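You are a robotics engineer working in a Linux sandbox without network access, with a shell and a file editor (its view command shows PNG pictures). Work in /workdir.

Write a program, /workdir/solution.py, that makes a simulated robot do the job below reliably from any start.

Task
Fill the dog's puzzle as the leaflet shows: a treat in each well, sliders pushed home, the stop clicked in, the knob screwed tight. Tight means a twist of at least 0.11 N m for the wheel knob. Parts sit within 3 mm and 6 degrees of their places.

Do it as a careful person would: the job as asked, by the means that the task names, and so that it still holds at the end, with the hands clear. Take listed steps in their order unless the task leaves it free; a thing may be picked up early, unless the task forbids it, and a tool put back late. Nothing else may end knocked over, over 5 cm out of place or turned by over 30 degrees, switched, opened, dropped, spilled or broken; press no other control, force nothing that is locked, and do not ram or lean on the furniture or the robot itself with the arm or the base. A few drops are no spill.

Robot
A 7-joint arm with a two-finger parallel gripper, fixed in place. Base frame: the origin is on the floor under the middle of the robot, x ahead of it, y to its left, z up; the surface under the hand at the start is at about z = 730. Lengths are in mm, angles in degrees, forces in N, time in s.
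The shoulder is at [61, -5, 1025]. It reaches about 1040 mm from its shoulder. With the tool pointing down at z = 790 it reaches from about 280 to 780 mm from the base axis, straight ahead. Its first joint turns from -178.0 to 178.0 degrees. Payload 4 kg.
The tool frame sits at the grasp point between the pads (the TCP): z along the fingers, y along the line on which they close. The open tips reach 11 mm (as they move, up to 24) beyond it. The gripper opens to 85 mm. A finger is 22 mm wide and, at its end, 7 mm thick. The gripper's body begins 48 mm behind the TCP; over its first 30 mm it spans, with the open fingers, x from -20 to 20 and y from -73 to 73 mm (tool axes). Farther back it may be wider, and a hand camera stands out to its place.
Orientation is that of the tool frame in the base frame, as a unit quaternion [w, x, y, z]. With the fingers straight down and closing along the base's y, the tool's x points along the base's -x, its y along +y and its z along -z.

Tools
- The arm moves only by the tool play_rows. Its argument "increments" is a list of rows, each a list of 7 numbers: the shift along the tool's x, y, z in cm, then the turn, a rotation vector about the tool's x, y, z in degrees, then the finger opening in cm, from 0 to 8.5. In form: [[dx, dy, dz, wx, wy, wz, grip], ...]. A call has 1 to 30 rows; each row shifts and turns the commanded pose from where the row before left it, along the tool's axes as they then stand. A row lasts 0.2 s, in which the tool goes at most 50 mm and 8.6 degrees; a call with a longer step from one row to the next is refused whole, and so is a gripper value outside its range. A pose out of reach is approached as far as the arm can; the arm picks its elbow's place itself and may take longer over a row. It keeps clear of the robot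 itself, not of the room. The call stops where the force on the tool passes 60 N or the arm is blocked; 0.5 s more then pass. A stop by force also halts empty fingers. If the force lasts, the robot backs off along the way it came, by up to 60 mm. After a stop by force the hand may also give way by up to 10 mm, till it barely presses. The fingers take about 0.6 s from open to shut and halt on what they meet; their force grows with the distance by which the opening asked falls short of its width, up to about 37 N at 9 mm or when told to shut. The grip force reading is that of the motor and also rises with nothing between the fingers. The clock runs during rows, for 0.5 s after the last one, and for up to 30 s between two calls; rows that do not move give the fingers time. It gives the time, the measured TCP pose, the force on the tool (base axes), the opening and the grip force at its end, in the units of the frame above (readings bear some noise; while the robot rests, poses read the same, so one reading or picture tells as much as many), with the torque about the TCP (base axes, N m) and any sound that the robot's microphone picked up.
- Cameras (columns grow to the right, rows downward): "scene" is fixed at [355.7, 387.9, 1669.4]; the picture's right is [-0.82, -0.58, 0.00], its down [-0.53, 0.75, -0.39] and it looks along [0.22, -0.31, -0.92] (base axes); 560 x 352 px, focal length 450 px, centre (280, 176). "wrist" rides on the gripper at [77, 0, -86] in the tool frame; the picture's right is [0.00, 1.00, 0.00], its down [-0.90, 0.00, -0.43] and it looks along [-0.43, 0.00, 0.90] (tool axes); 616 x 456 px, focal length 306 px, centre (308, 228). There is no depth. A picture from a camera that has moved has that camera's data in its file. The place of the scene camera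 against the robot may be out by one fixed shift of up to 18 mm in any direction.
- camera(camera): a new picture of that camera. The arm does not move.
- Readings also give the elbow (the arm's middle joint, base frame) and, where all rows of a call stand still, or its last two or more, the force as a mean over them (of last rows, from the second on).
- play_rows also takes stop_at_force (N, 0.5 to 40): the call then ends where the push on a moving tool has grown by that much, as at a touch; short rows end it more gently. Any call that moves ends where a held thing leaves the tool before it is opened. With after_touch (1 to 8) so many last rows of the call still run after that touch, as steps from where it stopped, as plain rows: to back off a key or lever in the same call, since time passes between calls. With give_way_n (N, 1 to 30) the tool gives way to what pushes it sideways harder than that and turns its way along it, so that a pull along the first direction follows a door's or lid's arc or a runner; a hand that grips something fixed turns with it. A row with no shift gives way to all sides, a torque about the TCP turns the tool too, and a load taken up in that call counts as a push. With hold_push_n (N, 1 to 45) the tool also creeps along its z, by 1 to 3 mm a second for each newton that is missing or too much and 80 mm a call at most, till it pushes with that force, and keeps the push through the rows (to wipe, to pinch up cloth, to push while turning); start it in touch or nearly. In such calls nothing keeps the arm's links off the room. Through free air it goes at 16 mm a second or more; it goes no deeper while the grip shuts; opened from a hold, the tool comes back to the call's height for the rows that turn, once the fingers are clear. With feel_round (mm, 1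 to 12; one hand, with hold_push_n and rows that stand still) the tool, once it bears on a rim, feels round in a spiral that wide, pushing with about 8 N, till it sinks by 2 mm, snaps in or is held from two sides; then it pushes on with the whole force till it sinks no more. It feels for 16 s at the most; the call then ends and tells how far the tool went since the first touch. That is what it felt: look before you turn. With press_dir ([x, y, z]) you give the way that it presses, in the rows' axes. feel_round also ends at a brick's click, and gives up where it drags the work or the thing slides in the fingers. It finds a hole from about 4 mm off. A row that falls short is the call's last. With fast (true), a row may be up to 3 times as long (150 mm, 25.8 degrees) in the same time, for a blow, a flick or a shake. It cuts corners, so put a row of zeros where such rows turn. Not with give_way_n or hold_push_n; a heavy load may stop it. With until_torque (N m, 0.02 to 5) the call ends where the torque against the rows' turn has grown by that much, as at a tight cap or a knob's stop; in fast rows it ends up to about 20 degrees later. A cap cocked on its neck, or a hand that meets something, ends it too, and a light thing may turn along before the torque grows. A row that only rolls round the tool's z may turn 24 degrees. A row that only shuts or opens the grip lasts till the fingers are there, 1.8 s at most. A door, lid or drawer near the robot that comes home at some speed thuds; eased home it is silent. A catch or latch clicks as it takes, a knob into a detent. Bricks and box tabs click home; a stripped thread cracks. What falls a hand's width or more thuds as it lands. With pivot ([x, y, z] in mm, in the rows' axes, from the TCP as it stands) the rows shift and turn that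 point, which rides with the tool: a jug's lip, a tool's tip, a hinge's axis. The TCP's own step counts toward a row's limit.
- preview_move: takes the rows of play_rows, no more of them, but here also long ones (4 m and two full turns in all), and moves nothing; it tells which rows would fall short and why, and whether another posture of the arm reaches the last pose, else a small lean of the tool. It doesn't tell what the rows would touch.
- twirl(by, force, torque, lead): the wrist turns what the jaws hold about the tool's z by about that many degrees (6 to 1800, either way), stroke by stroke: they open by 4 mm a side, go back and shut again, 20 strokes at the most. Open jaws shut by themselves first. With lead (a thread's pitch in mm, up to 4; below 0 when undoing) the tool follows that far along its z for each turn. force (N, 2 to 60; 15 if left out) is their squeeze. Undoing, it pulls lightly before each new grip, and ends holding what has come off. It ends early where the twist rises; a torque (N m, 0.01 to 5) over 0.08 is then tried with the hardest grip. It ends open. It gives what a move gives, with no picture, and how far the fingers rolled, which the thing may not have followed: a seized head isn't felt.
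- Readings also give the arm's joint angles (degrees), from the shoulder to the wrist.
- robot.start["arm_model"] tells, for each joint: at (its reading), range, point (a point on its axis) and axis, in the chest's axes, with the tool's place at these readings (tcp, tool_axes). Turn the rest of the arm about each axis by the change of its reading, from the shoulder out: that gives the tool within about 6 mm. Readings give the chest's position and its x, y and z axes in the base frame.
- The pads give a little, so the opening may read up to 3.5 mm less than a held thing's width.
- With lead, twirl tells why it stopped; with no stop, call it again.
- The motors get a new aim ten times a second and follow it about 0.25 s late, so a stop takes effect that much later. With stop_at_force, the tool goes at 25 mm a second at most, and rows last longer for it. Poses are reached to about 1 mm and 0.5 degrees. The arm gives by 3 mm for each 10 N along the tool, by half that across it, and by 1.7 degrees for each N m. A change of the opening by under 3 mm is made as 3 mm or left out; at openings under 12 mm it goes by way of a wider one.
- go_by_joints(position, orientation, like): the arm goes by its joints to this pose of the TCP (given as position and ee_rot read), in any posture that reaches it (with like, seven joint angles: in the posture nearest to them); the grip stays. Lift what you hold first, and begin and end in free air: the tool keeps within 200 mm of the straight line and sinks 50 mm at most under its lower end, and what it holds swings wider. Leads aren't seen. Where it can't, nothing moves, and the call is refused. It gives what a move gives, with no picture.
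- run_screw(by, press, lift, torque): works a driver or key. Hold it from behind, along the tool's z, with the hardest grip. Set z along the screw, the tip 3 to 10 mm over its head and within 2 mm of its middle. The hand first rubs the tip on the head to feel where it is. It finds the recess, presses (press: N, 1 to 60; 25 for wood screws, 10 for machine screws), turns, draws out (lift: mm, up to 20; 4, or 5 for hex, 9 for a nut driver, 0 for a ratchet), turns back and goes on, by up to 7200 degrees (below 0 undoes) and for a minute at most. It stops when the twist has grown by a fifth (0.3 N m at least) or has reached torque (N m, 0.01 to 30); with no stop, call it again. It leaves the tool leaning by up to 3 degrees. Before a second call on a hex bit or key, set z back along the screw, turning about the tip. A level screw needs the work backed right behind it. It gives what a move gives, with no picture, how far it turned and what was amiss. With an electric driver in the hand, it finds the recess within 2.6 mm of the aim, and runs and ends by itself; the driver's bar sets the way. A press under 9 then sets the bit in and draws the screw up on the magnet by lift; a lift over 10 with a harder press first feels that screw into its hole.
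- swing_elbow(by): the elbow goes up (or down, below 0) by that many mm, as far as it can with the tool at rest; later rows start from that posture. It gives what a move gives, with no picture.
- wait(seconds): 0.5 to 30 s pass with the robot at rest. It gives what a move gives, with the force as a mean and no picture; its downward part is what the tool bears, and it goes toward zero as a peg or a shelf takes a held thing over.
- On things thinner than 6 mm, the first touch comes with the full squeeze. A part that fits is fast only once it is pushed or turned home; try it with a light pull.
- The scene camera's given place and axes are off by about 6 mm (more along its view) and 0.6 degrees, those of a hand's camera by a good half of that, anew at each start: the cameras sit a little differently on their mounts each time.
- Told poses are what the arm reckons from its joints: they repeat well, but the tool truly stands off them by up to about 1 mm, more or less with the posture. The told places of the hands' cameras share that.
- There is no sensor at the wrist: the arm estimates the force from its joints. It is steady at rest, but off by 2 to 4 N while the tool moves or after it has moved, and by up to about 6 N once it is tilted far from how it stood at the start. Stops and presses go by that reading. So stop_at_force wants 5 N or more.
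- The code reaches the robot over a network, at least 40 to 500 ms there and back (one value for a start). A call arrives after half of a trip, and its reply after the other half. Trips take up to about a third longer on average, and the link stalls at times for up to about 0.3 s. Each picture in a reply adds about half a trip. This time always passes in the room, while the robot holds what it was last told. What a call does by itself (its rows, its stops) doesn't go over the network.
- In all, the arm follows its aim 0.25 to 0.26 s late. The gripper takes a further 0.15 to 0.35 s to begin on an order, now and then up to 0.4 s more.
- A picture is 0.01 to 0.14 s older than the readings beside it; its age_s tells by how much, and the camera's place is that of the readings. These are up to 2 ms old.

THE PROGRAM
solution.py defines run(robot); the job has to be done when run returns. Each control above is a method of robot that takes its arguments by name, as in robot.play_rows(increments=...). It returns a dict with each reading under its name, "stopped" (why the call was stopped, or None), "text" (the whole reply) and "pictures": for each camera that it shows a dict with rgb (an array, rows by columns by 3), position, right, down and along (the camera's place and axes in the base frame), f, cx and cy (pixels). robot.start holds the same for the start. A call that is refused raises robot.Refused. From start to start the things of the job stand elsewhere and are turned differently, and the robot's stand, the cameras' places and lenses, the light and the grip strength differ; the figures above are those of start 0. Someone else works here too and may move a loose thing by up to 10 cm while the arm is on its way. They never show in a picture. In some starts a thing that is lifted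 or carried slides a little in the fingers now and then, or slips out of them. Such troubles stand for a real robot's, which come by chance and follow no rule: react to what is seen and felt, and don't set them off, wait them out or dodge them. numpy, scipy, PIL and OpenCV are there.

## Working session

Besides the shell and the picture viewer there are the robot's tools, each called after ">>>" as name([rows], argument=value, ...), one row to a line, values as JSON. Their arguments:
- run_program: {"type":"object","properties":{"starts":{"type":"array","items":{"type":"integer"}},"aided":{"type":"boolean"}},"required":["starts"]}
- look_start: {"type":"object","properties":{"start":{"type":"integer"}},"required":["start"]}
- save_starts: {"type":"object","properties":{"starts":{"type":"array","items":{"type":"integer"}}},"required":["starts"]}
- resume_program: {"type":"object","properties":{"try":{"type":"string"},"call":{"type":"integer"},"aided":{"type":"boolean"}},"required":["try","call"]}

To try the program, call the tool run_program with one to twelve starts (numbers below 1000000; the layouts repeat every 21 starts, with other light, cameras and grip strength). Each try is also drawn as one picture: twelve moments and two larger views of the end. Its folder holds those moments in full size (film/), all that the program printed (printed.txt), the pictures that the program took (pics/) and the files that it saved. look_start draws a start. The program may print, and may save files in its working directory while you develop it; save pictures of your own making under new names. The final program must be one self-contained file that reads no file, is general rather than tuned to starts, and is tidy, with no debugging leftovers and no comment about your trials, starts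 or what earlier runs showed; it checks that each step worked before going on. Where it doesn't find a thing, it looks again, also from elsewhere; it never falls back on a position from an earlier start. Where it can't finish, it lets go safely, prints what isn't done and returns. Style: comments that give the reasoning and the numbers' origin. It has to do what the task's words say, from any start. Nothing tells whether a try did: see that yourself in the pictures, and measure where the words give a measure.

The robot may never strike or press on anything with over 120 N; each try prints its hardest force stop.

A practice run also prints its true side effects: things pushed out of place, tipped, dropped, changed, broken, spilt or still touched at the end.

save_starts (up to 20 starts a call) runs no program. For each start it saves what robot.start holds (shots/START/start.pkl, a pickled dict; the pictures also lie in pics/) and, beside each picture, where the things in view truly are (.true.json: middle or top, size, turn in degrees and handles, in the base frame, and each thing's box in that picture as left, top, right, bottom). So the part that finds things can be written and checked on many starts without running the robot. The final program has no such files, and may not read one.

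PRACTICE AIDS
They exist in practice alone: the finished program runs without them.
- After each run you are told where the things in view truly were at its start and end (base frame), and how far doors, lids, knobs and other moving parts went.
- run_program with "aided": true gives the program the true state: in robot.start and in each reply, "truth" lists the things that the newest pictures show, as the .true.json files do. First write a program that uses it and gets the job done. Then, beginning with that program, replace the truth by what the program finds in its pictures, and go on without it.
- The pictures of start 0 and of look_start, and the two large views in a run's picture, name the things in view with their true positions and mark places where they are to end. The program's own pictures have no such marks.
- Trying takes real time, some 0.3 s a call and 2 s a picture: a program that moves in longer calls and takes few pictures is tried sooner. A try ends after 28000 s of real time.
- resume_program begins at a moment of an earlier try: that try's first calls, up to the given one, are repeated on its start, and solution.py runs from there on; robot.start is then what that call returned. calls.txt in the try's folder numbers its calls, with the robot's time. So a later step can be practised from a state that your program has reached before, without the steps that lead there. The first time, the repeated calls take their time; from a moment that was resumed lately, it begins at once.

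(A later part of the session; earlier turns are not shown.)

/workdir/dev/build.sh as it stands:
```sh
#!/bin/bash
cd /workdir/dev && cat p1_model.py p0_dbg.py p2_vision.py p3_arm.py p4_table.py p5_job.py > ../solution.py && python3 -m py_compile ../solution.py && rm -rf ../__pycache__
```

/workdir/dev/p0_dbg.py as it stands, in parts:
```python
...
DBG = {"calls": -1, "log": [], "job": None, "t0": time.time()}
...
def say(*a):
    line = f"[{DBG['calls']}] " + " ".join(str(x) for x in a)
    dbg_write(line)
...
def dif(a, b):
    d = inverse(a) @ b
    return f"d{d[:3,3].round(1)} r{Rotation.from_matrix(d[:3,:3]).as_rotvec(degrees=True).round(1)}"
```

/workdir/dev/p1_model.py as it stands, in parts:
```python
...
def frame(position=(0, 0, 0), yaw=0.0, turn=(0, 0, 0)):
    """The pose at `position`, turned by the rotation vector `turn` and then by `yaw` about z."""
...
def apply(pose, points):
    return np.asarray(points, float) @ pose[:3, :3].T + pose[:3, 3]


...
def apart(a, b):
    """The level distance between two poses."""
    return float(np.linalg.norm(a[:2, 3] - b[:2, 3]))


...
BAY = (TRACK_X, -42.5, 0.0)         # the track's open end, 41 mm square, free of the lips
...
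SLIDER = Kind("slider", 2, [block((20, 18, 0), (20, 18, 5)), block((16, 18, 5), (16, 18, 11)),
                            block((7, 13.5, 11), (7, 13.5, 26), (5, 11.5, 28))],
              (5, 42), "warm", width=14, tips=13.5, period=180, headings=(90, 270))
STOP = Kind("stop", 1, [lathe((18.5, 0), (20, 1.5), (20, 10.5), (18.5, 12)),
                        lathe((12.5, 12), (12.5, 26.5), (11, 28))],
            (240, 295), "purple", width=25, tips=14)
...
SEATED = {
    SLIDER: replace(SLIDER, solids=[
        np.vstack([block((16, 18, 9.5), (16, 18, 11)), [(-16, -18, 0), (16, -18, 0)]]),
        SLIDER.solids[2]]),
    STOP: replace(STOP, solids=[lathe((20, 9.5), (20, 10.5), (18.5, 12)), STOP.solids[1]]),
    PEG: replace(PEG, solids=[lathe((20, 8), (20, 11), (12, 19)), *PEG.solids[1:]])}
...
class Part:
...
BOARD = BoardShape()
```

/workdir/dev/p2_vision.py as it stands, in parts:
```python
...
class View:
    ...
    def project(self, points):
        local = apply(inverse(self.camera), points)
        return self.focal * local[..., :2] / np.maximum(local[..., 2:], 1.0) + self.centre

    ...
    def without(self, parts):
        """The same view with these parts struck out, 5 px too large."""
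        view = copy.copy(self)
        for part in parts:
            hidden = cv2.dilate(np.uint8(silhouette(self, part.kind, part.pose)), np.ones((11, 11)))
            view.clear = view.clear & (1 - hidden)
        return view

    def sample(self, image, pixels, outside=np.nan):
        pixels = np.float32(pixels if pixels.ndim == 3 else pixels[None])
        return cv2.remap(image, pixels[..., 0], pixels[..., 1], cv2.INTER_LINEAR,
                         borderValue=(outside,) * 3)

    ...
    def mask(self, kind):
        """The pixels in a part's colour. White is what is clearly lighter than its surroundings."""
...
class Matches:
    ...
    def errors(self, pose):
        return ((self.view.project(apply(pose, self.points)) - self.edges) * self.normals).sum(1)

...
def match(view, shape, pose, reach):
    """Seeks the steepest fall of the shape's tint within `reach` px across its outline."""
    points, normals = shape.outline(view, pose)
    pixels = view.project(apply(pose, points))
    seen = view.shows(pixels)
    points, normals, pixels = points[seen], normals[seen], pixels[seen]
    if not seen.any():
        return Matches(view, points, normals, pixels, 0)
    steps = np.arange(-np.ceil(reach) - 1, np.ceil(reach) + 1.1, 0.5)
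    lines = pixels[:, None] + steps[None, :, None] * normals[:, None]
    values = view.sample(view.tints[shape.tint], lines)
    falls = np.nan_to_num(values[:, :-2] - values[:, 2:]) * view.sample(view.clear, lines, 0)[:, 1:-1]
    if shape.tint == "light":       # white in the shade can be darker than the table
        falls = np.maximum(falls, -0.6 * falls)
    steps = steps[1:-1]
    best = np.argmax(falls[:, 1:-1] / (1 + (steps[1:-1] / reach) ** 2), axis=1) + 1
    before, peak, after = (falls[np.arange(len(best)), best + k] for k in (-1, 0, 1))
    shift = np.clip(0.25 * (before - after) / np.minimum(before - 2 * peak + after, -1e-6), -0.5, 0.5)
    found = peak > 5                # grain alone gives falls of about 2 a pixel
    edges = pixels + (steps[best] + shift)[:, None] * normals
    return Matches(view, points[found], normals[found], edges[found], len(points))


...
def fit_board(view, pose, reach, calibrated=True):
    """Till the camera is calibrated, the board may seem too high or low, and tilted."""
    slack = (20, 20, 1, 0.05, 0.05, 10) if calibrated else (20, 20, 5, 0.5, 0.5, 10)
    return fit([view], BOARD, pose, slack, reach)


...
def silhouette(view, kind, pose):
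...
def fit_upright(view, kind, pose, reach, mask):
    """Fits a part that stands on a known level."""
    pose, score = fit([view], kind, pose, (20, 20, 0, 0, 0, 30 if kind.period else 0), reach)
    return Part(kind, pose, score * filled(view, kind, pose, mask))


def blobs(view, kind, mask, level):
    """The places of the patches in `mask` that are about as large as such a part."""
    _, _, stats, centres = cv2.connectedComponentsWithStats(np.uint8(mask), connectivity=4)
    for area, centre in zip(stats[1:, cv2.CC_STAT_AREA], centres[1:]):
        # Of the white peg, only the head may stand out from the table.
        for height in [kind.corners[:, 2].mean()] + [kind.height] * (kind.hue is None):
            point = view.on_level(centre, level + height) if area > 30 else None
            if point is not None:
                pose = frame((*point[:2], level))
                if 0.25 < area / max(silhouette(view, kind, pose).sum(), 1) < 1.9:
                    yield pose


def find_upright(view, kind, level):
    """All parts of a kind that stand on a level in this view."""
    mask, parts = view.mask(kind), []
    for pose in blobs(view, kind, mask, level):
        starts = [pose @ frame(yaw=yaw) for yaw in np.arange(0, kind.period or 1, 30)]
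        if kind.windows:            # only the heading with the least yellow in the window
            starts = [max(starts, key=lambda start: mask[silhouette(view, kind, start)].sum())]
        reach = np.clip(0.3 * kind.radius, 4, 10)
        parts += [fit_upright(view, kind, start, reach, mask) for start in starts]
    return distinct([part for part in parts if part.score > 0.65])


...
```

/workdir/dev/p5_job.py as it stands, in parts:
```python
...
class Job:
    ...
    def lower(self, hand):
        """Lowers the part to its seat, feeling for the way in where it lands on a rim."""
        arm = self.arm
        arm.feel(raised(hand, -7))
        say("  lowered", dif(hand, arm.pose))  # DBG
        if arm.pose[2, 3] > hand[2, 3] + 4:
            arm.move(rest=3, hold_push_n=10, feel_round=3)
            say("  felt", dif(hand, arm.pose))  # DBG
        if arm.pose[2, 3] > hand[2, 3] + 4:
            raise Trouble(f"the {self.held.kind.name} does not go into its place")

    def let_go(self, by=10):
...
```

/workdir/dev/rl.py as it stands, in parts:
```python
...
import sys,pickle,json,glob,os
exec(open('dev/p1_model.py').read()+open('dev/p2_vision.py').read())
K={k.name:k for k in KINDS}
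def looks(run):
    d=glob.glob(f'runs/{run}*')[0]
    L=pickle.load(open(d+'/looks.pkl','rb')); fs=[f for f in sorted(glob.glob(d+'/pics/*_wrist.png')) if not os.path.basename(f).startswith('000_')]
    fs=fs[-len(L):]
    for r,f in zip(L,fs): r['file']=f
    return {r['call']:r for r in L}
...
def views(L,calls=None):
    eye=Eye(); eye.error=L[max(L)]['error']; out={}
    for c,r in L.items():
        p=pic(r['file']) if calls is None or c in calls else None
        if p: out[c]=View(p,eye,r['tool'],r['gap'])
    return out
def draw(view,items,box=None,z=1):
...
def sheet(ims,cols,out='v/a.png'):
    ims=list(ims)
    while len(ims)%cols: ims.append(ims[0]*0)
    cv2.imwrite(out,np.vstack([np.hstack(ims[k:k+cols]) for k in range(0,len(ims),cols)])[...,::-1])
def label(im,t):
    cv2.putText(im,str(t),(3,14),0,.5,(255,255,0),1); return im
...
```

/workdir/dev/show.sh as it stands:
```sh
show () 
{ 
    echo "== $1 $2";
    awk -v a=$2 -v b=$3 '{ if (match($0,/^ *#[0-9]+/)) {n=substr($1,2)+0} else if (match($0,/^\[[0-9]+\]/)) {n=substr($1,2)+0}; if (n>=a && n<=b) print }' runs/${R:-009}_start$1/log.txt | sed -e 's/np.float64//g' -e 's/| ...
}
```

```bash
cd /workdir; source dev/show.sh; R=011; grep -n "TROUBLE\|board 0\.[0-7]\|board.* d\[.*[ -][2-9]\.[0-9]" runs/011_start211/log.txt | cut -c1-150 | head -20; ls runs/011_start211; grep -h "twirled" runs/011*/log.txt | grep "torque\|[a-z] [a-z]* [a-z]* [a-z]*" | cut -c1-100; grep -h "slid " runs/011*/log.txt | cut -c1-60 | tr '\n' ';'
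```

```text
165:[112] TROUBLE the hand finds no way to take the slider
240:[162]   board 1.0 d[ 6.9 -0.3 -0.1] r[-0.   0.   0.7]
calls.txt
film
film.png
log.txt
looks.pkl
pics
printed.txt
solution.py
[200]   twirled 0.2 the twist at the wrist rose to the torque asked for
[267]   twirled 0.0 the twist at the wrist rose to the torque asked for
[222]   twirled 0.0 the twist at the wrist rose to the torque asked for
[213]   twirled 0.0 the twist at the wrist rose to the torque asked for
[201]   twirled 0.1 the twist at the wrist rose to the torque asked for
[199]   twirled 0.0 the twist at the wrist rose to the torque asked for
[201]   twirled 0.1 the twist at the wrist rose to the torque asked for
[245]   twirled 0.1 the twist at the wrist rose to the torque asked for
[202]   twirled 0.1 the twist at the wrist rose to the torque asked for
[201]   twirled 0.1 the twist at the wrist rose to the torque asked for
[202]   twirled 0.1 the twist at the wrist rose to the torque asked for
[229]   twirled 0.1 the twist at the wrist rose to the torque asked for
[114]   slid 0.5 [-7.3 -2.1  5.2];[131]   slid 0.8 [-4.3 -2.3 -0.2];[143]   slid 0.2 [-7.7  3.5  4. ];[168]   slid 0.6 [-6.6  0.8  4.7];[114]   slid 1.1 [ 6.6 -0.5 -1. ];[131]   slid 1.3 [ 6.7 -0.3  0.6];[126]   slid 0.0 [-8.1 -3.2  4.2];[143]   slid 0.9 [-7.1 -2.2  1.9];[114]   slid 3.5 [-1.8  1.5 -0.1];[131]   slid 0.4 [-7.4  2.3  2.5];[114]   slid -0.6 [-7.5 -2.5  1.5];[131]   slid -0.8 [-9.8 -1.1  4.6];[115]   slid 0.7 [-3.9  0.6  1.7];[132]   slid -0.4 [-7.5  1.6  3.3];[132]   slid -0.2 [-7.   1.1  6.3];[149]   slid 0.0 [-8.6 -1.2  3.3];[115]   slid -0.2 [-5.7 -1.6  2.4];[132]   slid -0.4 [-6.4 -0.9  1.6];[115]   slid -0.8 [-10.7   0.1   4. ];[132]   slid -0.2 [-10.1  -0.7   3.9];[114]   slid 0.5 [ 4.3 -1.5 -0.8];[131]   slid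 0.9 [ 4.5  0.9 -1.2];[141]   slid 0.6 [-3.   4.5  1.2];[159]   slid 0.7 [2.2 2.1 3.4];
```

View /workdir/runs/011_start211/film.png

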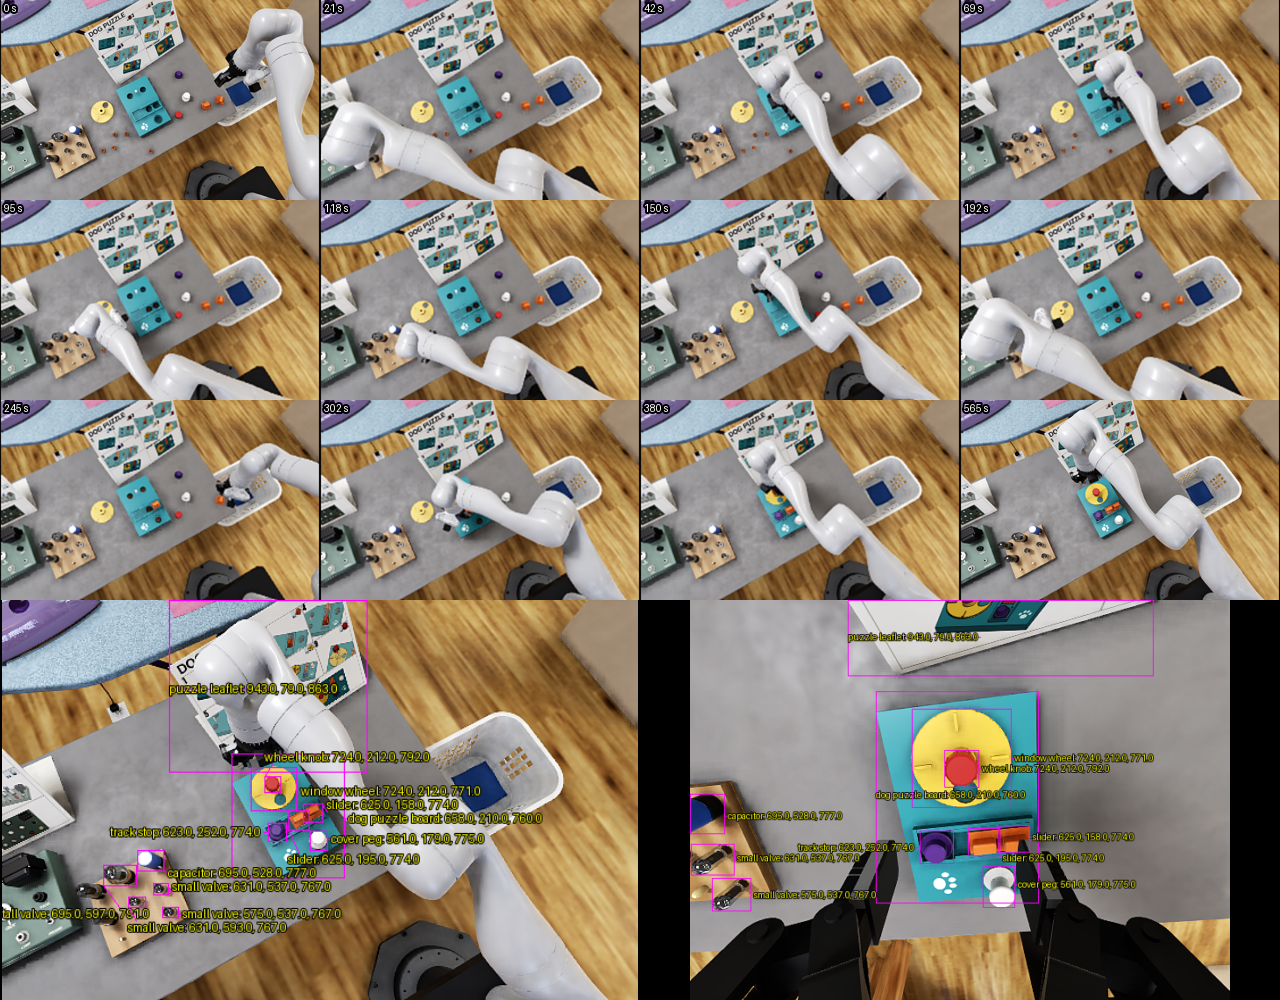

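```bash
cd /workdir; source dev/show.sh; R=011; show 211 94 112 150 | grep -v picture; show 211 152 162 170;  show 204 108 118 170
```

```text
== 211 94
    #94 R471 t150.5 [731.6, 244.7, 803.7] y80.3 l0.1 F[-2.3, 0.3, 1.1] Tz0.09 w20.5 17.0 J16,-116  
[95]   held 1.0 0.2 first 0.9
[95]   board 0.98 d[ 0.3 -0.7  0.5] r[ 0.1 -0.   0.1]
    #96 R478 t152.1 [730.4, 245.9, 794.4] y80.3 l-0.1 F[-2.3, -1.3, -0.5] Tz0.06 w20.5 17.3 J16,-116  
    #97 R482 t153.5 [730.8, 245.7, 785.7] y80.3 l-0.1 F[-2.0, -0.2, -0.8] Tz0.21 w20.5 17.5 J16,-116  
    #98 R486 t154.9 [730.9, 245.6, 786.1] y80.3 l-0.1 F[-2.1, -0.3, -0.8] Tz0.2 w29.0 0.1 J16,-116  
    #99 R490 t156.6 [731.8, 245.8, 861.1] y80.5 l-0.4 F[-0.6, -0.5, -0.4] Tz0.01 w29.0 0.0 J16,-117  
[100]   board 1.0 d[-0.2  0.2 -0.1] r[-0.  -0.1 -0. ]
[100]   well (-66.0, -35.0) 1338 0.49
[100] STEP slider (51.5,)
[100]   plan [ 1.1 90.   0. ]
    #101 R494 t158.0 [731.5, 245.8, 861.4] y80.5 l-0.8 F[-2.6, 0.0, -1.2] Tz0.01 w29.0 0.1 J16,-116  
    #102 R500 t161.2 [519.0, -55.7, 842.6] y79.8 l-0.0 F[-0.9, -1.4, -1.0] Tz0.08 w29.0 0.1 J15,-82  
[103]   seen (522.3,-55.1,730.0 y80.5) 0.87 d[1.6 1.3 0. ] r[ 0.   0.  90.7]
[103]   plan [  3.7 270.    0. ]
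    #104 R505 t162.9 [518.9, -55.7, 843.6] y79.8 l-0.0 F[-0.8, -2.1, -1.1] Tz0.03 w29.0 0.2 J15,-82  
    #105 R514 t166.7 [522.6, -55.1, 842.7] y170.5 l-0.2 F[-0.9, 1.0, -0.3] Tz0.02 w29.0 0.1 J-9,-9  
[106]   seen (519.3,-57.0,730.0 y-9.4) 0.87 d[ 2.3 -2.6  0. ] r[ 0.  0. 90.]
[106]   plan [  5.3 270.    0. ]
    #107 R518 t168.4 [522.8, -55.0, 844.1] y170.5 l-0.2 F[-1.2, -0.3, -0.9] Tz0.01 w29.0 0.1 J-9,-9  
    #108 R525 t172.1 [519.1, -56.9, 842.8] y80.3 l-0.2 F[-0.8, -0.1, -1.2] Tz0.12 w29.0 0.1 J15,-81  
[109]   seen (518.4,-54.8,730.0 y80.1) 0.89 d[ 1.3 -2.   0. ] r[ -0.   -0.  -90.5]
[109]   plan [  3.7 270.    0. ]
    #110 R530 t173.7 [519.0, -57.1, 843.7] y80.3 l-0.2 F[-0.1, -0.5, -1.3] Tz0.07 w29.0 0.1 J15,-81  
    #111 R537 t177.5 [518.0, -55.0, 842.2] y170.2 l0.0 F[-2.6, -1.4, -0.2] Tz0.09 w29.0 0.0 J-10,-10  
[112]   seen (519.7,-56.7,730.0 y-9.9) 0.86 d[1.7 1.6 0. ] r[ 0.   0.  90.1]
[112] TROUBLE the hand finds no way to take the slider
[112] STEP slider (51.5,)
== 211 152
    #152 R745 t251.4 [510.5, -133.6, 825.0] y-45.6 l-0.0 F[-3.8, 0.4, 0.6] Tz-0.05 w13.9 41.5 J-26,131  
    #153 R762 t256.0 [630.9, 251.1, 822.0] y-89.7 l0.1 F[-1.8, -0.1, -2.8] Tz0.11 w13.9 41.9 J-11,61  
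    #154 R764 picture
[154]   held 0.92 0.0 first -0.3
[154]   board 1.0 d[-0.1  0.   0.1] r[-0. -0.  0.]
    #155 R769 t257.6 [630.8, 250.2, 812.6] y-89.7 l0.2 F[-1.7, 0.2, -0.5] Tz0.15 w13.9 41.6 J-11,61  
    #156 R781 t259.9 [631.2, 250.9, 806.6] y-89.7 l0.2 F[-1.7, -1.1, -0.6] Tz0.14 w13.9 41.6 J-11,61 TOUCH 
[156]   lowered d[-0.1  0.3 -8.4] r[-0.   0.2 -0. ]
    #157 R854 t272.5 [623.1, 247.7, 798.2] y-88.2 l-0.2 F[-0.6, -2.0, 5.9] Tz-0.03 w13.9 41.6 J-12,61   | the tool went since the first touch: [-8.1, -3.7, 0.1]
[157]   felt d[-3.2 -7.8  0. ] r[-0.1 -0.2 -1.5]
    #158 R877 t276.1 [623.8, 197.6, 798.4] y-88.2 l-0.1 F[0.3, 2.2, 6.5] Tz-0.15 w13.9 41.3 J-12,65  
    #159 R887 t277.8 [623.7, 192.2, 798.3] y-88.2 l-0.0 F[2.2, 2.1, 3.4] Tz-0.1 w13.9 41.8 J-12,65  
[159]   slid 0.7 [2.2 2.1 3.4]
    #160 R895 t279.2 [622.3, 192.2, 794.7] y-88.2 l0.2 F[-0.2, -0.3, -0.8] Tz0.06 w23.8 0.1 J-12,66  
    #161 R901 t280.9 [622.4, 192.2, 870.0] y-88.2 l0.3 F[-1.8, -0.3, -1.7] Tz-0.02 w23.8 0.1 J-13,66  
    #162 R903 picture
[162]   board 1.0 d[ 6.9 -0.3 -0.1] r[-0.   0.   0.7]
[162]   located slider [((1.0), 'd[-0.1 -0.1 -0. ] r[-0. -0.  0.]')]
[162] STEP stop ()
[162]   plan [  6.1 310.    0. ]
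== 204 108
    #108 R512 t150.5 [747.6, -67.6, 824.6] y-85.6 l4.4 F[2.0, 0.9, -1.4] Tz0.09 w14.0 33.3 J-27,94  
    #109 R527 t154.9 [681.4, 128.6, 820.8] y173.6 l4.5 F[0.2, 0.4, -0.1] Tz-0.33 w14.0 33.8 J-3,-22  
    #110 R529 picture
[110]   held 0.84 0.7 first 0.1
[110]   board 0.97 d[-0.1 -0.1 -0.2] r[-0.   0.  -0.1]
    #111 R533 t156.1 [679.4, 128.0, 812.3] y173.6 l4.4 F[1.7, 3.5, -3.1] Tz-0.01 w14.0 34.5 J-3,-22  
    #112 R543 t158.9 [680.2, 128.4, 797.7] y174.1 l4.4 F[2.0, 2.7, -1.7] Tz-0.19 w14.0 33.3 J-4,-21 TOUCH 
[112]   lowered d[ 0.2 -0.2  0.1] r[ 0.  -0.  -0.4]
    #113 R563 t164.1 [772.0, 118.5, 798.0] y174.0 l4.4 F[0.2, 2.2, -1.9] Tz-0.01 w14.0 34.4 J-3,-17  
    #114 R568 t165.5 [777.1, 117.9, 798.0] y174.1 l4.3 F[-1.8, 1.5, -0.1] Tz-0.15 w14.0 34.2 J-3,-17  
[114]   slid 3.5 [-1.8  1.5 -0.1]
    #115 R572 t166.7 [777.3, 117.9, 798.1] y174.1 l4.3 F[0.1, 0.7, -0.4] Tz-0.05 w23.9 0.0 J-3,-17  
    #116 R576 t168.3 [777.0, 118.0, 873.7] y174.1 l4.3 F[2.9, 2.4, -0.3] Tz0.02 w23.9 0.0 J-3,-16  
    #117 R577 picture
[117]   board 0.99 d[ 0.4  0.4 -0. ] r[ 0.  0. -0.]
[117]   located slider [((0.92), 'd[-0.1  0.4  0. ] r[-0. -0. -0.]')]
[117] STEP slider (15.5,)
[117]   plan [68.2 90.  16. ]
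    #118 R580 t169.5 [776.9, 117.9, 873.3] y174.1 l4.3 F[2.8, 2.4, -0.3] Tz0.02 w23.9 0.1 J-3,-16  
```

```bash
cd /workdir; grep -B3 "  felt" runs/011*/log.txt runs/009*/log.txt | grep "lowered\|felt" | cut -c1-130; python3 - <<'E'
exec(open('dev/rl.py').read())
L=looks('011_start211'); V=views(L,[103,106,109,112,127])
ims=[]
for c in (103,106,109,112):
    v=V[c]; ps=find_upright(v,SLIDER,730.); p=min(ps,key=lambda p:apart(p.pose,frame((520,-57,0))))
    u=v.project(apply(p.pose,(0,0,14))); m=v.mask(SLIDER)
    print(c,[(y,round(fit_upright(v,SLIDER,frame((520,-57,730),y),8,m).score,2)) for y in (-10,80)])
    ims.append(label(draw(v,[(SLIDER,p.pose)],(*u,110,110),3),c))
sheet(ims,4)
E
```

```text
runs/011_start211/log.txt-[156]   lowered d[-0.1  0.3 -8.4] r[-0.   0.2 -0. ]
runs/011_start211/log.txt:[157]   felt d[-3.2 -7.8  0. ] r[-0.1 -0.2 -1.5]
103 [(-10, np.float64(0.81)), (80, np.float64(0.86))]
106 [(-10, np.float64(0.86)), (80, np.float64(0.67))]
109 [(-10, np.float64(0.76)), (80, np.float64(0.87))]
112 [(-10, np.float64(0.86)), (80, np.float64(0.63))]
```

View /workdir/v/a.png

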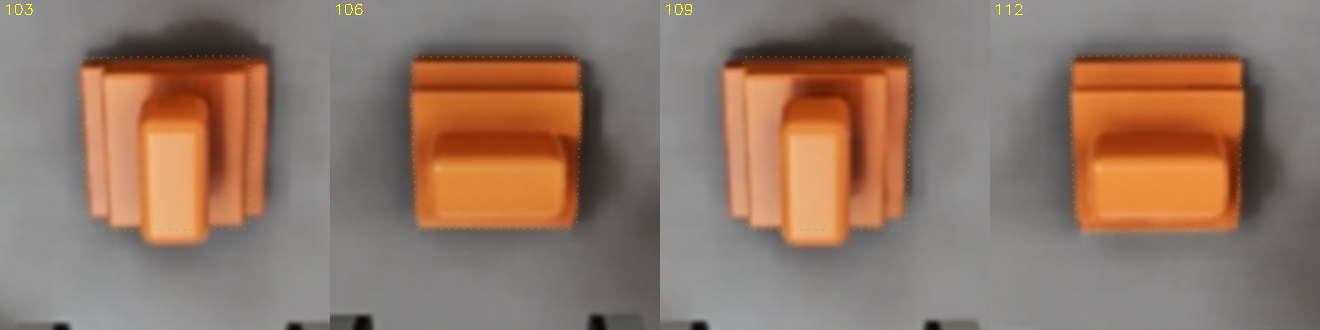

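```bash
cd /workdir; cat > dev/tsl.py <<'E'
import re
exec(open('dev/rl.py').read())
from multiprocessing import Pool
def one(d):
    out=[]; L=looks(os.path.basename(d)); kind=None; seen=[]
    for line in open(d+'/log.txt'):
        m=re.match(r'\[(\d+)\] STEP ([a-z ]+) \(',line)
        if m: kind=m[2]
        m=re.match(r'\[(\d+)\] +seen \(([-\d.]+),([-\d.]+),([-\d.]+) y([-\d.]+)',line)
        if m and kind=='slider': seen.append((int(m[1]),[float(m[i]) for i in (2,3,4)],float(m[5])))
    V=views(L,[c for c,_,_ in seen])
    for c,p,y in seen:
        if c not in V: continue
        v=V[c]; m=v.mask(SLIDER); r=[]
        for turn in (0,90):
            q=fit_upright(v,SLIDER,frame(p,y+turn),8,m); s=silhouette(v,SLIDER,q.pose)
            near=cv2.dilate(np.uint8(s),np.ones((15,15)))>0
            r+= [q.score,(s&m).sum()/((s|m)&near).sum()]
        out.append(f"{d[5:8]}_{d[-3:]} {c}: {r[0]:.2f}/{r[1]:.2f} vs {r[2]:.2f}/{r[3]:.2f}")
    return out
with Pool(2) as P:
    R=sum(P.map(one,sorted(glob.glob('runs/011*')+glob.glob('runs/009*'))),[])
for k in range(0,len(R),3): print(' | '.join(R[k:k+3]))
E
OMP_NUM_THREADS=1 python3 dev/tsl.py; python3 - <<'E'
exec(open('dev/rl.py').read())
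L=looks('011_start211'); V=views(L,[103,154])
v=V[103]; m=v.mask(SLIDER); p=fit_upright(v,SLIDER,frame((520,-57,730),-10),8,m); u=v.project(apply(p.pose,(0,0,14)))
a=draw(v,[(SLIDER,p.pose)],(*u,90,90),5)
t=cv2.getRectSubPix(cv2.resize(np.uint8(np.clip(v.tints['warm']*1.6,0,255)),None,fx=5,fy=5),(450,450),tuple(u*5))
v=V[154]; r=L[154]; hp=r['tool']@r['held'][1]; u=v.project(apply(hp,(0,0,5)))
b=draw(v,[(SLIDER,hp),(BOARD,r['board'])],(*u,150,150),3)
sheet([a,np.dstack([t]*3),b],3)
E
```

```text
011_200 103: 0.97/0.95 vs 0.66/0.86 | 011_200 120: 0.98/0.95 vs 0.66/0.86 | 011_201 132: 1.00/0.96 vs 0.60/0.87
011_201 149: 0.88/0.87 vs 0.89/0.96 | 011_201 153: 0.97/0.96 vs 0.62/0.92 | 011_201 157: 0.99/0.95 vs 0.87/0.86
011_202 103: 0.88/0.96 vs 0.87/0.87 | 011_202 120: 0.90/0.96 vs 0.59/0.87 | 011_203 103: 1.00/0.94 vs 0.49/0.91
011_203 115: 1.00/0.96 vs 0.81/0.87 | 011_203 132: 0.85/0.95 vs 0.80/0.86 | 011_204 103: 1.00/0.96 vs 0.62/0.87
011_204 120: 0.99/0.96 vs 0.63/0.85 | 011_205 103: 1.00/0.96 vs 0.62/0.86 | 011_205 120: 0.93/0.96 vs 0.67/0.86
011_206 104: 0.96/0.95 vs 0.86/0.86 | 011_206 121: 0.87/0.95 vs 0.55/0.86 | 011_207 121: 0.96/0.95 vs 0.63/0.86
011_207 138: 0.99/0.96 vs 0.65/0.85 | 011_208 104: 1.00/0.95 vs 0.64/0.86 | 011_208 121: 1.00/0.96 vs 0.62/0.86
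011_209 104: 1.00/0.96 vs 0.72/0.86 | 011_209 121: 1.00/0.94 vs 0.62/0.86 | 011_210 103: 0.86/0.96 vs 0.57/0.86
011_210 120: 0.98/0.95 vs 0.60/0.85 | 011_211 103: 0.87/0.84 vs 0.84/0.94 | 011_211 106: 0.84/0.94 vs 0.67/0.91
011_211 109: 0.87/0.84 vs 0.69/0.92 | 011_211 112: 0.86/0.93 vs 0.63/0.92 | 011_211 130: 0.99/0.96 vs 0.76/0.86
011_211 147: 0.92/0.95 vs 0.67/0.85
```

View /workdir/v/a.png

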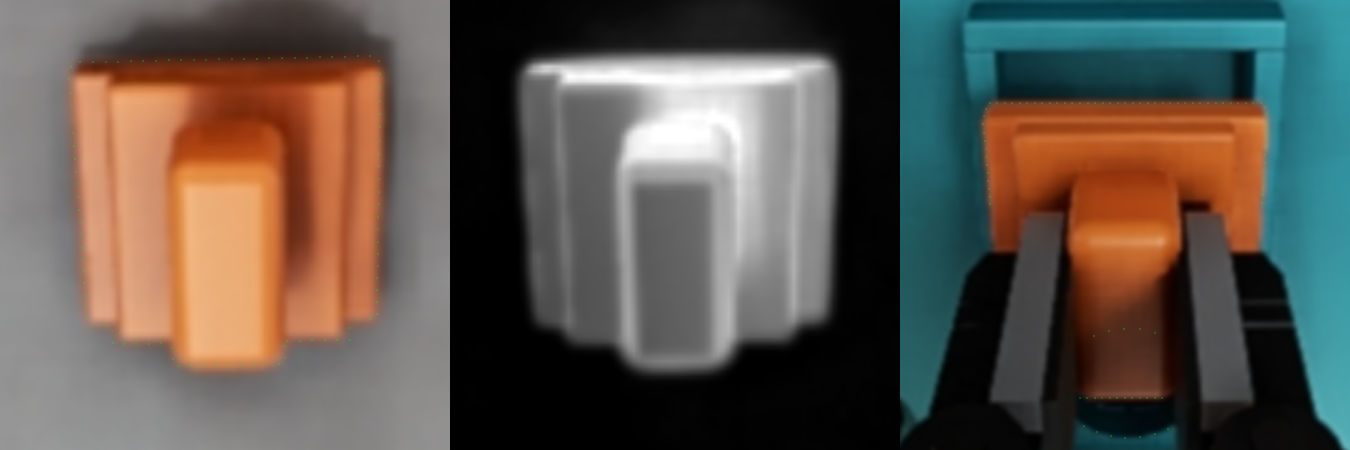

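```bash
cd /workdir; python3 - <<'E'
def sub(f,a,b):
    s=open(f).read(); assert s.count(a)==1,(f,a[:60],s.count(a)); open(f,'w').write(s.replace(a,b))
V='dev/p2_vision.py'; J='dev/p5_job.py'
sub(V,"""        falls = np.maximum(falls, -0.6 * falls)
""","""        falls = np.maximum(falls, -0.6 * falls)
    if shape.tint == "warm":        # gloss draws edges within a slider: they have orange beyond them
        beyond = view.sample(view.tints["warm"], lines[:, 1:-1] + 2.5 * normals[:, None], 0)
        falls = falls * np.clip(2 - beyond / 30, 0.1, 1)
""")
sub(V,"""def blobs(view""",'''def overlap(view, part, mask):
    """How well a part's silhouette covers the patch of its colour, from 0 to 1."""
    area = silhouette(view, part.kind, part.pose)
    near = cv2.dilate(np.uint8(area), np.ones((15, 15))) > 0
    return (area & mask).sum() / max(((area | mask) & near).sum(), 1)


def blobs(view''')
sub(V,"""        parts += [fit_upright(view, kind, start, reach, mask) for start in starts]
""","""        # A slider is nearly square: its overlap tells the heading better than its edges do.
        parts.append(max((fit_upright(view, kind, start, reach, mask) for start in starts),
                         key=lambda part: part.score + 4 * overlap(view, part, mask)))
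""")
sub(J,"""            say("  felt", dif(hand, arm.pose))  # DBG
""","""            say("  felt", dif(hand, arm.pose))  # DBG
            # The board is light and follows the hand.
            self.table.board = frame((*(arm.pose - hand)[:2, 3], 0)) @ self.table.board
""")
E
dev/build.sh; OMP_NUM_THREADS=1 python3 dev/tsl.py
```

```text
011_200 103: 0.97/0.95 vs 0.65/0.87 | 011_200 120: 0.97/0.95 vs 0.63/0.86 | 011_201 132: 0.99/0.96 vs 0.61/0.87
011_201 149: 0.64/0.87 vs 0.88/0.96 | 011_201 153: 0.97/0.96 vs 0.61/0.92 | 011_201 157: 0.99/0.95 vs 0.62/0.87
011_202 103: 0.88/0.96 vs 0.65/0.87 | 011_202 120: 0.89/0.96 vs 0.58/0.87 | 011_203 103: 0.98/0.94 vs 0.51/0.88
011_203 115: 1.00/0.96 vs 0.60/0.86 | 011_203 132: 0.86/0.95 vs 0.62/0.86 | 011_204 103: 1.00/0.96 vs 0.56/0.87
011_204 120: 0.96/0.95 vs 0.55/0.85 | 011_205 103: 0.99/0.96 vs 0.64/0.86 | 011_205 120: 0.93/0.96 vs 0.64/0.86
011_206 104: 0.91/0.95 vs 0.65/0.87 | 011_206 121: 0.87/0.96 vs 0.53/0.86 | 011_207 121: 0.96/0.95 vs 0.58/0.85
011_207 138: 0.99/0.96 vs 0.55/0.85 | 011_208 104: 1.00/0.95 vs 0.63/0.86 | 011_208 121: 1.00/0.96 vs 0.63/0.86
011_209 104: 1.00/0.96 vs 0.64/0.86 | 011_209 121: 1.00/0.94 vs 0.61/0.86 | 011_210 103: 0.88/0.95 vs 0.63/0.86
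011_210 120: 0.98/0.95 vs 0.57/0.85 | 011_211 103: 0.63/0.85 vs 0.84/0.94 | 011_211 106: 0.84/0.94 vs 0.66/0.92
011_211 109: 0.63/0.85 vs 0.76/0.92 | 011_211 112: 0.86/0.95 vs 0.62/0.93 | 011_211 130: 0.99/0.96 vs 0.63/0.86
011_211 147: 0.92/0.96 vs 0.62/0.85
```

```bash
cd /workdir; source dev/show.sh; R=011; grep -n "TROUBLE\|stray\|stand" runs/011_start201/log.txt runs/011_start207/log.txt | cut -c1-160; show 201 150 186 150 | grep -v "picture" | grep -v "#1[6][0-9]\|#17[0-9]" | cut -c1-170; grep -h "  turn \|located wheel" runs/011*/log.txt | sed 's/np.float64//' | cut -c1-150
```

```text
runs/011_start201/log.txt:50:[36] TROUBLE the board is not where it was
runs/011_start201/log.txt:312:[212] TROUBLE stopped in row 3: the held thing left the tool; the commanded pose is now the measured one
runs/011_start201/log.txt:345:[236]   stray (600.0,386.8,730.0 y11.7) (600.5,387.0,729.9 y11.6) tilt 0 0.99 730.0 730
runs/011_start207/log.txt:127:[88] TROUBLE the treat is not where it was
runs/011_start207/log.txt:302:[202] TROUBLE the wheel is not home
== 201 150
    #150 R788 t263.8 [631.9, -42.6, 843.3] y24.8 l0.1 F[0.4, 1.2, -0.7] Tz0.09 w29.9 0.1 J15,-142  
    #151 R806 t270.6 [633.7, -44.6, 844.2] y-128.0 l0.0 F[0.1, 1.0, 0.9] Tz0.08 w29.9 0.0 J-35,36  
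    #152 R815 t273.6 [634.4, -45.3, 843.4] y-66.4 l0.0 F[-2.0, 1.8, 0.2] Tz0.07 w29.9 0.1 J-48,91  
[153]   seen (631.4,-43.5,730.0 y113.9) 0.93 d[ 2.  -2.1  0. ] r[ -0.  -0. -90.]
[153]   plan [41.9 90.   0. ]
    #154 R821 t275.3 [634.5, -45.3, 843.5] y-66.4 l0.0 F[-2.0, 1.8, 0.2] Tz0.05 w29.9 0.1 J-48,91  
    #155 R839 t282.1 [632.3, -43.6, 859.8] y86.4 l0.1 F[-0.7, 0.9, 2.1] Tz0.16 w29.9 0.1 J-0,-89  
    #156 R848 t285.0 [631.1, -43.1, 842.5] y24.4 l0.3 F[0.3, 0.4, 0.9] Tz0.03 w29.9 0.1 J17,-142  
[157]   seen (631.5,-43.2,730.0 y113.9) 1.0 d[-0.2  0.2  0. ] r[  0.    0.  179.9]
    #158 R853 t286.8 [631.4, -43.6, 790.8] y23.9 l0.1 F[0.0, 0.8, 0.4] Tz0.35 w29.9 0.1 J14,-142  
    #159 R858 t288.6 [632.2, -43.4, 768.0] y23.9 l-0.2 F[1.8, 1.0, 0.7] Tz0.21 w29.9 0.1 J14,-141  
[164]   held 0.97 0.2 first -0.1
[164]   board 0.99 d[-0.1  0.1 -0.3] r[-0. -0.  0.]
[166]   lowered d[ 0.6 -0.  -0.1] r[-0.3 -0.  -0.2]
[168]   slid 0.6 [-6.6  0.8  4.7]
[171]   board 1.0 d[0.  0.1 0.1] r[ 0. -0. -0.]
[171]   located slider [((1.0), 'd[ 0.1 -0.4 -0. ] r[-0.   0.  -0.1]')]
[171] STEP stop ()
[171]   plan [  0.2 190.    0. ]
[174]   seen (327.5,121.7,730.0 y-0.0) 1.0 d[-0.4 -0.2  0. ] r[0. 0. 0.]
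    #180 R999 t324.2 [462.6, 153.7, 822.5] y-171.1 l-0.0 F[-0.5, 2.3, 1.3] Tz0.12 w25.5 34.8 J-28,-35  
[181]   held 0.78 0.2 first 0.4
[181]   board 1.0 d[-0.  -0.2  0. ] r[-0.  0.  0.]
    #182 R1007 t325.9 [462.1, 153.7, 812.8] y-170.6 l-0.6 F[0.8, 2.4, -0.8] Tz0.24 w25.5 35.0 J-29,-36  
    #183 R1019 t328.4 [461.6, 154.5, 799.4] y-170.6 l-0.1 F[-0.6, 2.9, 1.7] Tz0.24 w25.5 35.0 J-27,-37 TOUCH 
[183]   lowered d[-0.4 -0.2 -1.1] r[-0.1  0.1 -0. ]
    #184 R1029 t330.2 [461.9, 154.5, 799.2] y-170.6 l-0.0 F[-3.1, 1.7, 13.8] Tz0.25 w25.5 35.2 J-27,-37  
[184]   pressed 6 [-3.1  1.7 13.8] d[0.3 0.  0.2] r[-0.   0.1  0. ]
    #185 R1039 t331.8 [461.5, 154.2, 798.0] y-170.6 l-0.0 F[-4.8, -0.1, 21.4] Tz0.27 w25.5 35.1 J-27,-37   | heard: snap
[185]   pressed 10 [-4.8 -0.1 21.4] d[-0.1  0.3  1.4] r[-0.   0.1  0. ]
    #186 R1048 t333.2 [461.5, 154.1, 798.0] y-170.6 l-0.0 F[0.6, 2.6, 1.6] Tz0.26 w25.5 35.1 J-27,-37  
[181]   turn 1.0 d[-0.   0.   0.1] r[-0.  -0.   1.2] d[-0.5  0.1  0.2] r[-0.2  0.1  1.2]
[185]   located wheel [((1.0), 'd[-0.4 -0.1  0. ] r[-0.   0.   0.1]')]
[249]   turn 1.0 d[-0.   0.1 -0.5] r[-0.  -0.  -0.1] d[-0.4  0.4 -0.3] r[ 0.  -0.1  0.1]
[252]   located wheel [((1.0), 'd[-0.5  0.6  0. ] r[-0.   0.   0.8]')]
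[204]   turn 1.0 d[0.5 0.5 0.2] r[ 0.  -0.   0.1] d[ 0.3 -0.1  0.1] r[-0.1 -0.1  0.1]
[207]   located wheel [((1.0), 'd[ 0.2  0.3 -0. ] r[-0.   0.   0.1]')]
[194]   turn 1.0 d[-0.1  0.1  0.2] r[ 0. -0.  2.] d[0.3 0.  0.1] r[-0.1 -0.1  2. ]
[198]   located wheel [((1.0), 'd[0.1 0.4 0. ] r[0.  0.  0.5]')]
[182]   turn 1.0 d[ 0.2 -0.2  0.4] r[ 0.  -0.  -2.5] d[-0.4  0.3  0.2] r[ 0.2  0.3 -2.5]
[186]   located wheel [((1.0), 'd[-0.8 -0.3  0. ] r[-0.   0.1 -1. ]')]
[181]   turn 1.0 d[0.4 1.  0. ] r[ 0.  -0.  -0.7] d[-0.1  0.9  0. ] r[ 0.1  0.2 -1. ]
[184]   located wheel [((1.0), 'd[-0.   0.8 -0. ] r[-0.1  0.1  0. ]')]
[182]   turn 1.0 d[0.5 0.  0.1] r[ 0. -0.  1.] d[ 0.6  0.4 -0.2] r[ 0.  -0.1  1.3]
[186]   located wheel [((1.0), 'd[ 0.8  0.2 -0. ] r[0.1 0.2 0.5]')]
[199]   turn 0.98 d[-0.3  0.3 -0.4] r[-0.  0.  1.] d[-0.2  0.7  0.3] r[ 0.2  0.2 71.1]
[202]   located wheel [((0.99), 'd[ 0.3 -0.4  0. ] r[-0.1 -0.2 70.4]')]
[220]   located wheel [((1.0), 'd[0.1 0.  0. ] r[0.2 0.  0.1]')]
[226]   turn 1.0 d[ 0.5 -0.2  0.2] r[ 0.  -0.  -0.5] d[0.2 0.6 0.2] r[-0.  -0.  70.1]
[230]   located wheel [((1.0), 'd[ 0.7 -0.  -0. ] r[ -0.   -0.  -70.5]')]
[183]   turn 1.0 d[ 0.2 -0.3  0.5] r[0.  0.  0.3] d[0.3 0.  0.2] r[ 0.1 -0.   0.5]
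[186]   located wheel [((1.0), 'd[ 0.5  0.5 -0. ] r[-0.   0.1  0.2]')]
[182]   turn 0.99 d[ 0.8 -0.4  0.4] r[-0.  -0.  -1.6] d[0.8 0.1 0.4] r[ 0.1 -0.1 -1.7]
[186]   located wheel [((1.0), 'd[ 0.8 -0.4 -0. ] r[-0.   0.1 -0.5]')]
[183]   turn 1.0 d[-0.2  0.1  0.1] r[ 0.   0.  -1.9] d[ 0.3 -0.2  0.1] r[ 0.   0.3 -1.8]
[187]   located wheel [((1.0), 'd[ 0.4 -0.6 -0. ] r[0.1 0.2 0.2]')]
[211]   turn 1.0 d[ 0.2 -0.6 -0.1] r[-0.   0.   0.2] d[-0.5 -0.2  0.1] r[0.2 0.3 0. ]
[214]   located wheel [((1.0), 'd[-0.6 -0.2 -0. ] r[ 0.1 -0.   0.6]')]
```

```bash
cd /workdir; source dev/show.sh; R=011; show 201 204 214 200 | grep -v picture | cut -c1-220; show 201 30 37 170 | grep -v picture; grep -h "  held" runs/011*/log.txt | awk '{print $3}' | sort -n | head -8 | tr '\n' ' '; echo;  grep -h "  held" runs/011*/log.txt | awk '{print $4}' | sort -n | sed -n '1,5p;$p' | tr '\n' ' '; grep -h "  held" runs/011*/log.txt | awk '{print $4}' | sort -n | tail -5 | tr '\n' ' '; echo; grep -h "  located" runs/011*/log.txt | sed 's/np.float64//' | sed -E 's/.*located ([a-z ]+) \[\(\(?([0-9.]+).*/\2 \1/' | sort -n | head -8 | tr '\n' ';'; echo; grep -h "  well" runs/011*/log.txt | awk '{print $NF}' | sort -n | head -4 | tr '\n' ' '; echo; grep -h "  board " runs/011*/log.txt | awk '{print $3}' | sort -n | head -6 | tr '\n' ' '; echo; grep -h "  seen" runs/011*/log.txt | awk '{print $5}' | sort -n | head -8 | tr '\n' ' '; echo; grep -h "calibrated" runs/011*/log.txt | cut -c1-170; grep -h "pressed" runs/011*/log.txt | awk '{print $3}' | sort -n | uniq -c
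```

```text
== 201 204
[204]   board 0.98 d[-0.2 -0.3 -0.1] r[ 0.  -0.   0.1]
[204]   located cover peg [((1.0), 'd[-0.1  0.4  0. ] r[-0. -0. -0.]')]
[204] STEP wheel ()
[204]   plan [  6.7 280.    0. ]
    #205 R1146 t361.2 [535.2, 88.6, 876.2] y119.1 l0.3 F[0.1, 1.6, -1.3] Tz-0.04 w38.4 0.1 J-10,-78  
    #206 R1160 t366.9 [600.9, 388.3, 840.5] y-66.7 l0.3 F[0.3, 3.2, -0.6] Tz0.12 w49.2 0.0 J-46,60  
[207]   seen (600.7,388.5,730.0 y13.2) 1.0 d[-0.   0.5  0. ] r[ 0.  0. -0.]
    #208 R1165 t368.6 [600.5, 387.6, 782.9] y-66.8 l-0.1 F[-0.3, 1.8, -0.9] Tz0.08 w49.2 0.1 J-44,59  
    #209 R1170 t370.1 [600.4, 389.3, 765.3] y-66.8 l-0.3 F[0.8, 2.1, -1.0] Tz0.33 w49.2 0.1 J-45,58  
    #210 R1178 t372.2 [600.6, 389.3, 765.8] y-66.8 l-0.3 F[0.8, 2.3, -0.9] Tz0.33 w31.5 36.2 J-45,58  
    #212 R1186 t374.3 [600.0, 388.3, 821.6] y-66.8 l-0.3 F[-0.6, 3.1, 0.8] Tz0.2 w20.7 0.1 J-45,59 stopped in row 3: the held thing left the tool; the commanded pose is now the measured one 
[212] TROUBLE stopped in row 3: the held thing left the tool; the commanded pose is now the measured one
[212] STEP wheel ()
    #213 R1191 t375.9 [600.1, 388.3, 821.7] y-66.8 l-0.3 F[-0.7, 3.1, 0.8] Tz0.2 w30.8 0.0 J-45,59  
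    #214 R1195 t377.7 [599.8, 388.5, 896.6] y-66.8 l-0.3 F[1.3, 3.5, -0.5] Tz-0.02 w30.8 0.1 J-46,62  
== 201 30
    #30 R201 t72.8 [653.8, 131.9, 774.3] y-9.8 l-0.0 F[0.6, 1.8, 0.0] Tz0.13 w37.3 0.1 J-55,127  
    #31 R205 t74.4 [653.6, 131.0, 758.5] y-9.8 l-0.2 F[-0.1, 2.1, 0.6] Tz0.14 w37.3 0.0 J-54,126  
    #32 R210 t76.0 [653.8, 131.0, 758.6] y-10.3 l0.1 F[-0.5, 1.7, 0.6] Tz0.06 w20.5 13.6 J-54,126  
    #34 R218 t77.9 [653.5, 131.1, 814.8] y-10.3 l0.1 F[0.2, 1.6, -1.1] Tz0.07 w20.5 13.7 J-56,128  
    #35 R227 t80.3 [576.1, 130.2, 814.3] y-49.8 l-0.1 F[-1.8, 1.9, -0.7] Tz0.15 w20.5 13.9 J-50,82  
[36]   held 0.97 -0.1 first 0.8
[36]   board 0.03 d[ 2.9 -1.7  0.2] r[-0.  -0.   0.4]
[36] TROUBLE the board is not where it was
[36] STEP treat ()
    #37 R242 t83.6 [576.1, 130.1, 814.2] y-49.8 l-0.1 F[-1.9, 1.9, -0.8] Tz0.13 w20.5 13.9 J-50,82  
0.73 0.78 0.78 0.8 0.81 0.82 0.82 0.83 
-0.4 -0.3 -0.3 -0.3 -0.3 2.0 0.9 0.9 1.0 1.1 2.0 
0.55 stop;0.61 stop;0.62 stop;0.65 stop;0.65 stop;0.67 stop;0.68 stop;0.69 stop;
0.42 0.45 0.46 0.46 
0.03 0.72 0.72 0.74 0.76 0.76 
0.76 0.85 0.86 0.86 0.87 0.87 0.87 0.88 
[25] calibrated (559.5,49.1,760.0 y-88.8) [0.85 0.93 0.97 0.97 0.98 0.99 1.   0.   1.  ] d[ 0.1  0.8 -5.9] r[-0.1  0.2 -0.2]
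[25] calibrated (524.5,164.4,760.0 y-90.1) [0.91 0.86 0.94 0.97 0.98 0.98 0.99 1.   1.  ] d[-1.8  1.8 -3.8] r[-0.2 -0.2 -0.3]
[25] calibrated (604.5,138.7,760.0 y102.1) [0.82 0.9  0.92 0.93 0.95 0.96 1.   0.99] d[-2.2  1.7  1.9] r[-0.1  0.  -0.2]
[25] calibrated (669.0,116.9,760.0 y-88.7) [0.9  0.93 0.97 0.97 0.98 0.98 0.99 0.99] d[ 2.   3.8 -2.4] r[ 0.3 -0.4 -0.3]
[25] calibrated (728.0,156.8,760.0 y-96.1) [0.65 0.83 0.91 0.93 0.91 0.96 0.98 1.   0.99] d[1.6 1.3 9.4] r[ 0.1 -0.2 -0.2]
[25] calibrated (585.3,102.0,760.0 y-84.6) [0.86 0.95 0.99 0.93 0.96 0.97 0.97 0.98 0.99] d[-4.6  0.2  2.2] r[ 0.6  0.  -0. ]
[25] calibrated (608.8,83.3,760.0 y-95.5) [0.85 0.95 0.98 0.95 1.   0.96 0.97 0.99] d[-2.9  0.7  2.7] r[ 0.1 -0.3  0.1]
[25] calibrated (734.2,89.6,760.0 y-89.9) [0.76 0.85 0.92 0.95 0.92 0.99 0.99 0.99 1.  ] d[-3.  -0.3  2.5] r[ 0.2 -0.1 -0. ]
[25] calibrated (663.8,118.0,760.0 y-90.4) [0.94 0.8  0.91 0.96 0.97 0.98 0.99 1.   0.98] d[-1.5 -0.4  4.1] r[0.3 0.1 0.2]
[25] calibrated (671.2,150.2,760.0 y-88.1) [0.83 0.79 0.92 0.95 0.97 0.98 0.98 0.98 1.  ] d[ 1.9  1.1 -1.3] r[-0.2 -0.3  0.4]
[25] calibrated (662.3,123.2,760.0 y78.1) [0.83 0.93 0.94 0.97 0.97 0.96 0.95 1.  ] d[-0.3  2.7  1.9] r[ 0.3  0.1 -0.3]
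[25] calibrated (665.1,209.7,760.0 y-179.8) [0.89 0.96 0.96 0.98 0.98 0.99 0.99] d[ 1.6 -1.9  3.9] r[-0.  -0.   0.2]
     12 6
     12 10
     10 14
      6 18
      3 22
```

```bash
cd /workdir; grep "  held" runs/011*/log.txt | awk '$4>1.5' ; cat > dev/tst.py <<'E'
import re
exec(open('dev/rl.py').read())
ims=[]
for d in sorted(glob.glob('runs/011*')):
    L=looks(os.path.basename(d))
    c=[int(m[1]) for m in (re.match(r'\[(\d+)\] +located stop',l) for l in open(d+'/log.txt')) if m][0]
    r=L[c]; v=views(L,[c])[c]; b,_=fit_board(v,r['board'],4)
    v=v.without([Part(SLIDER,b@p) for n,p in r['fitted'] if n=='slider'])
    p=fit_upright(v,SEATED[STOP],b@frame(BAY),4,v.mask(STOP)); u=v.project(apply(p.pose,(0,0,14)))
    m=match(v,p.kind,p.pose,2.0); e=m.errors(p.pose)
    im=draw(v,[],None,3)
    for q,x in zip(v.project(apply(p.pose,m.points)),e): cv2.circle(im,tuple(np.round((q+.5)*3-.5).astype(int)),1,(0,255,0) if abs(x-.35)<1.4 else (255,0,0),-1)
    print(d[-3:],round(p.score,2),len(e),m.sought,dif(b@frame(BAY),p.pose)[:20])
    if len(ims)<8: ims.append(label(cv2.getRectSubPix(im,(300,300),tuple(u*3)),f'{d[-3:]} {p.score:.2f}'))
sheet(ims,4)
E
python3 dev/tst.py
```

```text
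runs/011_start201/log.txt:[79]   held 0.97 2.0 first 0.3
200 0.7 69 69 d[-0.5  0.6  0. ] r[
201 0.67 68 69 d[-0.4  1.5  0. ] r[
202 0.59 69 69 d[ 0.6 -0.8 -0. ] r[
203 0.78 67 67 d[-0.2  1.3  0. ] r[
204 0.65 71 74 d[-0.   1.3 -0. ] r[
205 0.61 69 72 d[ 0.7  0.9 -0. ] r[
206 0.65 72 72 d[-0.5  0.4  0. ] r[
207 0.72 72 72 d[-0.6  0.3 -0. ] r[
208 0.68 71 72 d[-0.   1.3 -0. ] r[
209 0.77 70 70 d[-0.6  0.6  0. ] r[
210 0.6 72 72 d[0.5 0.8 0. ] r[-0.
211 0.72 73 74 d[ 0.7 -0.6 -0. ] r[
```

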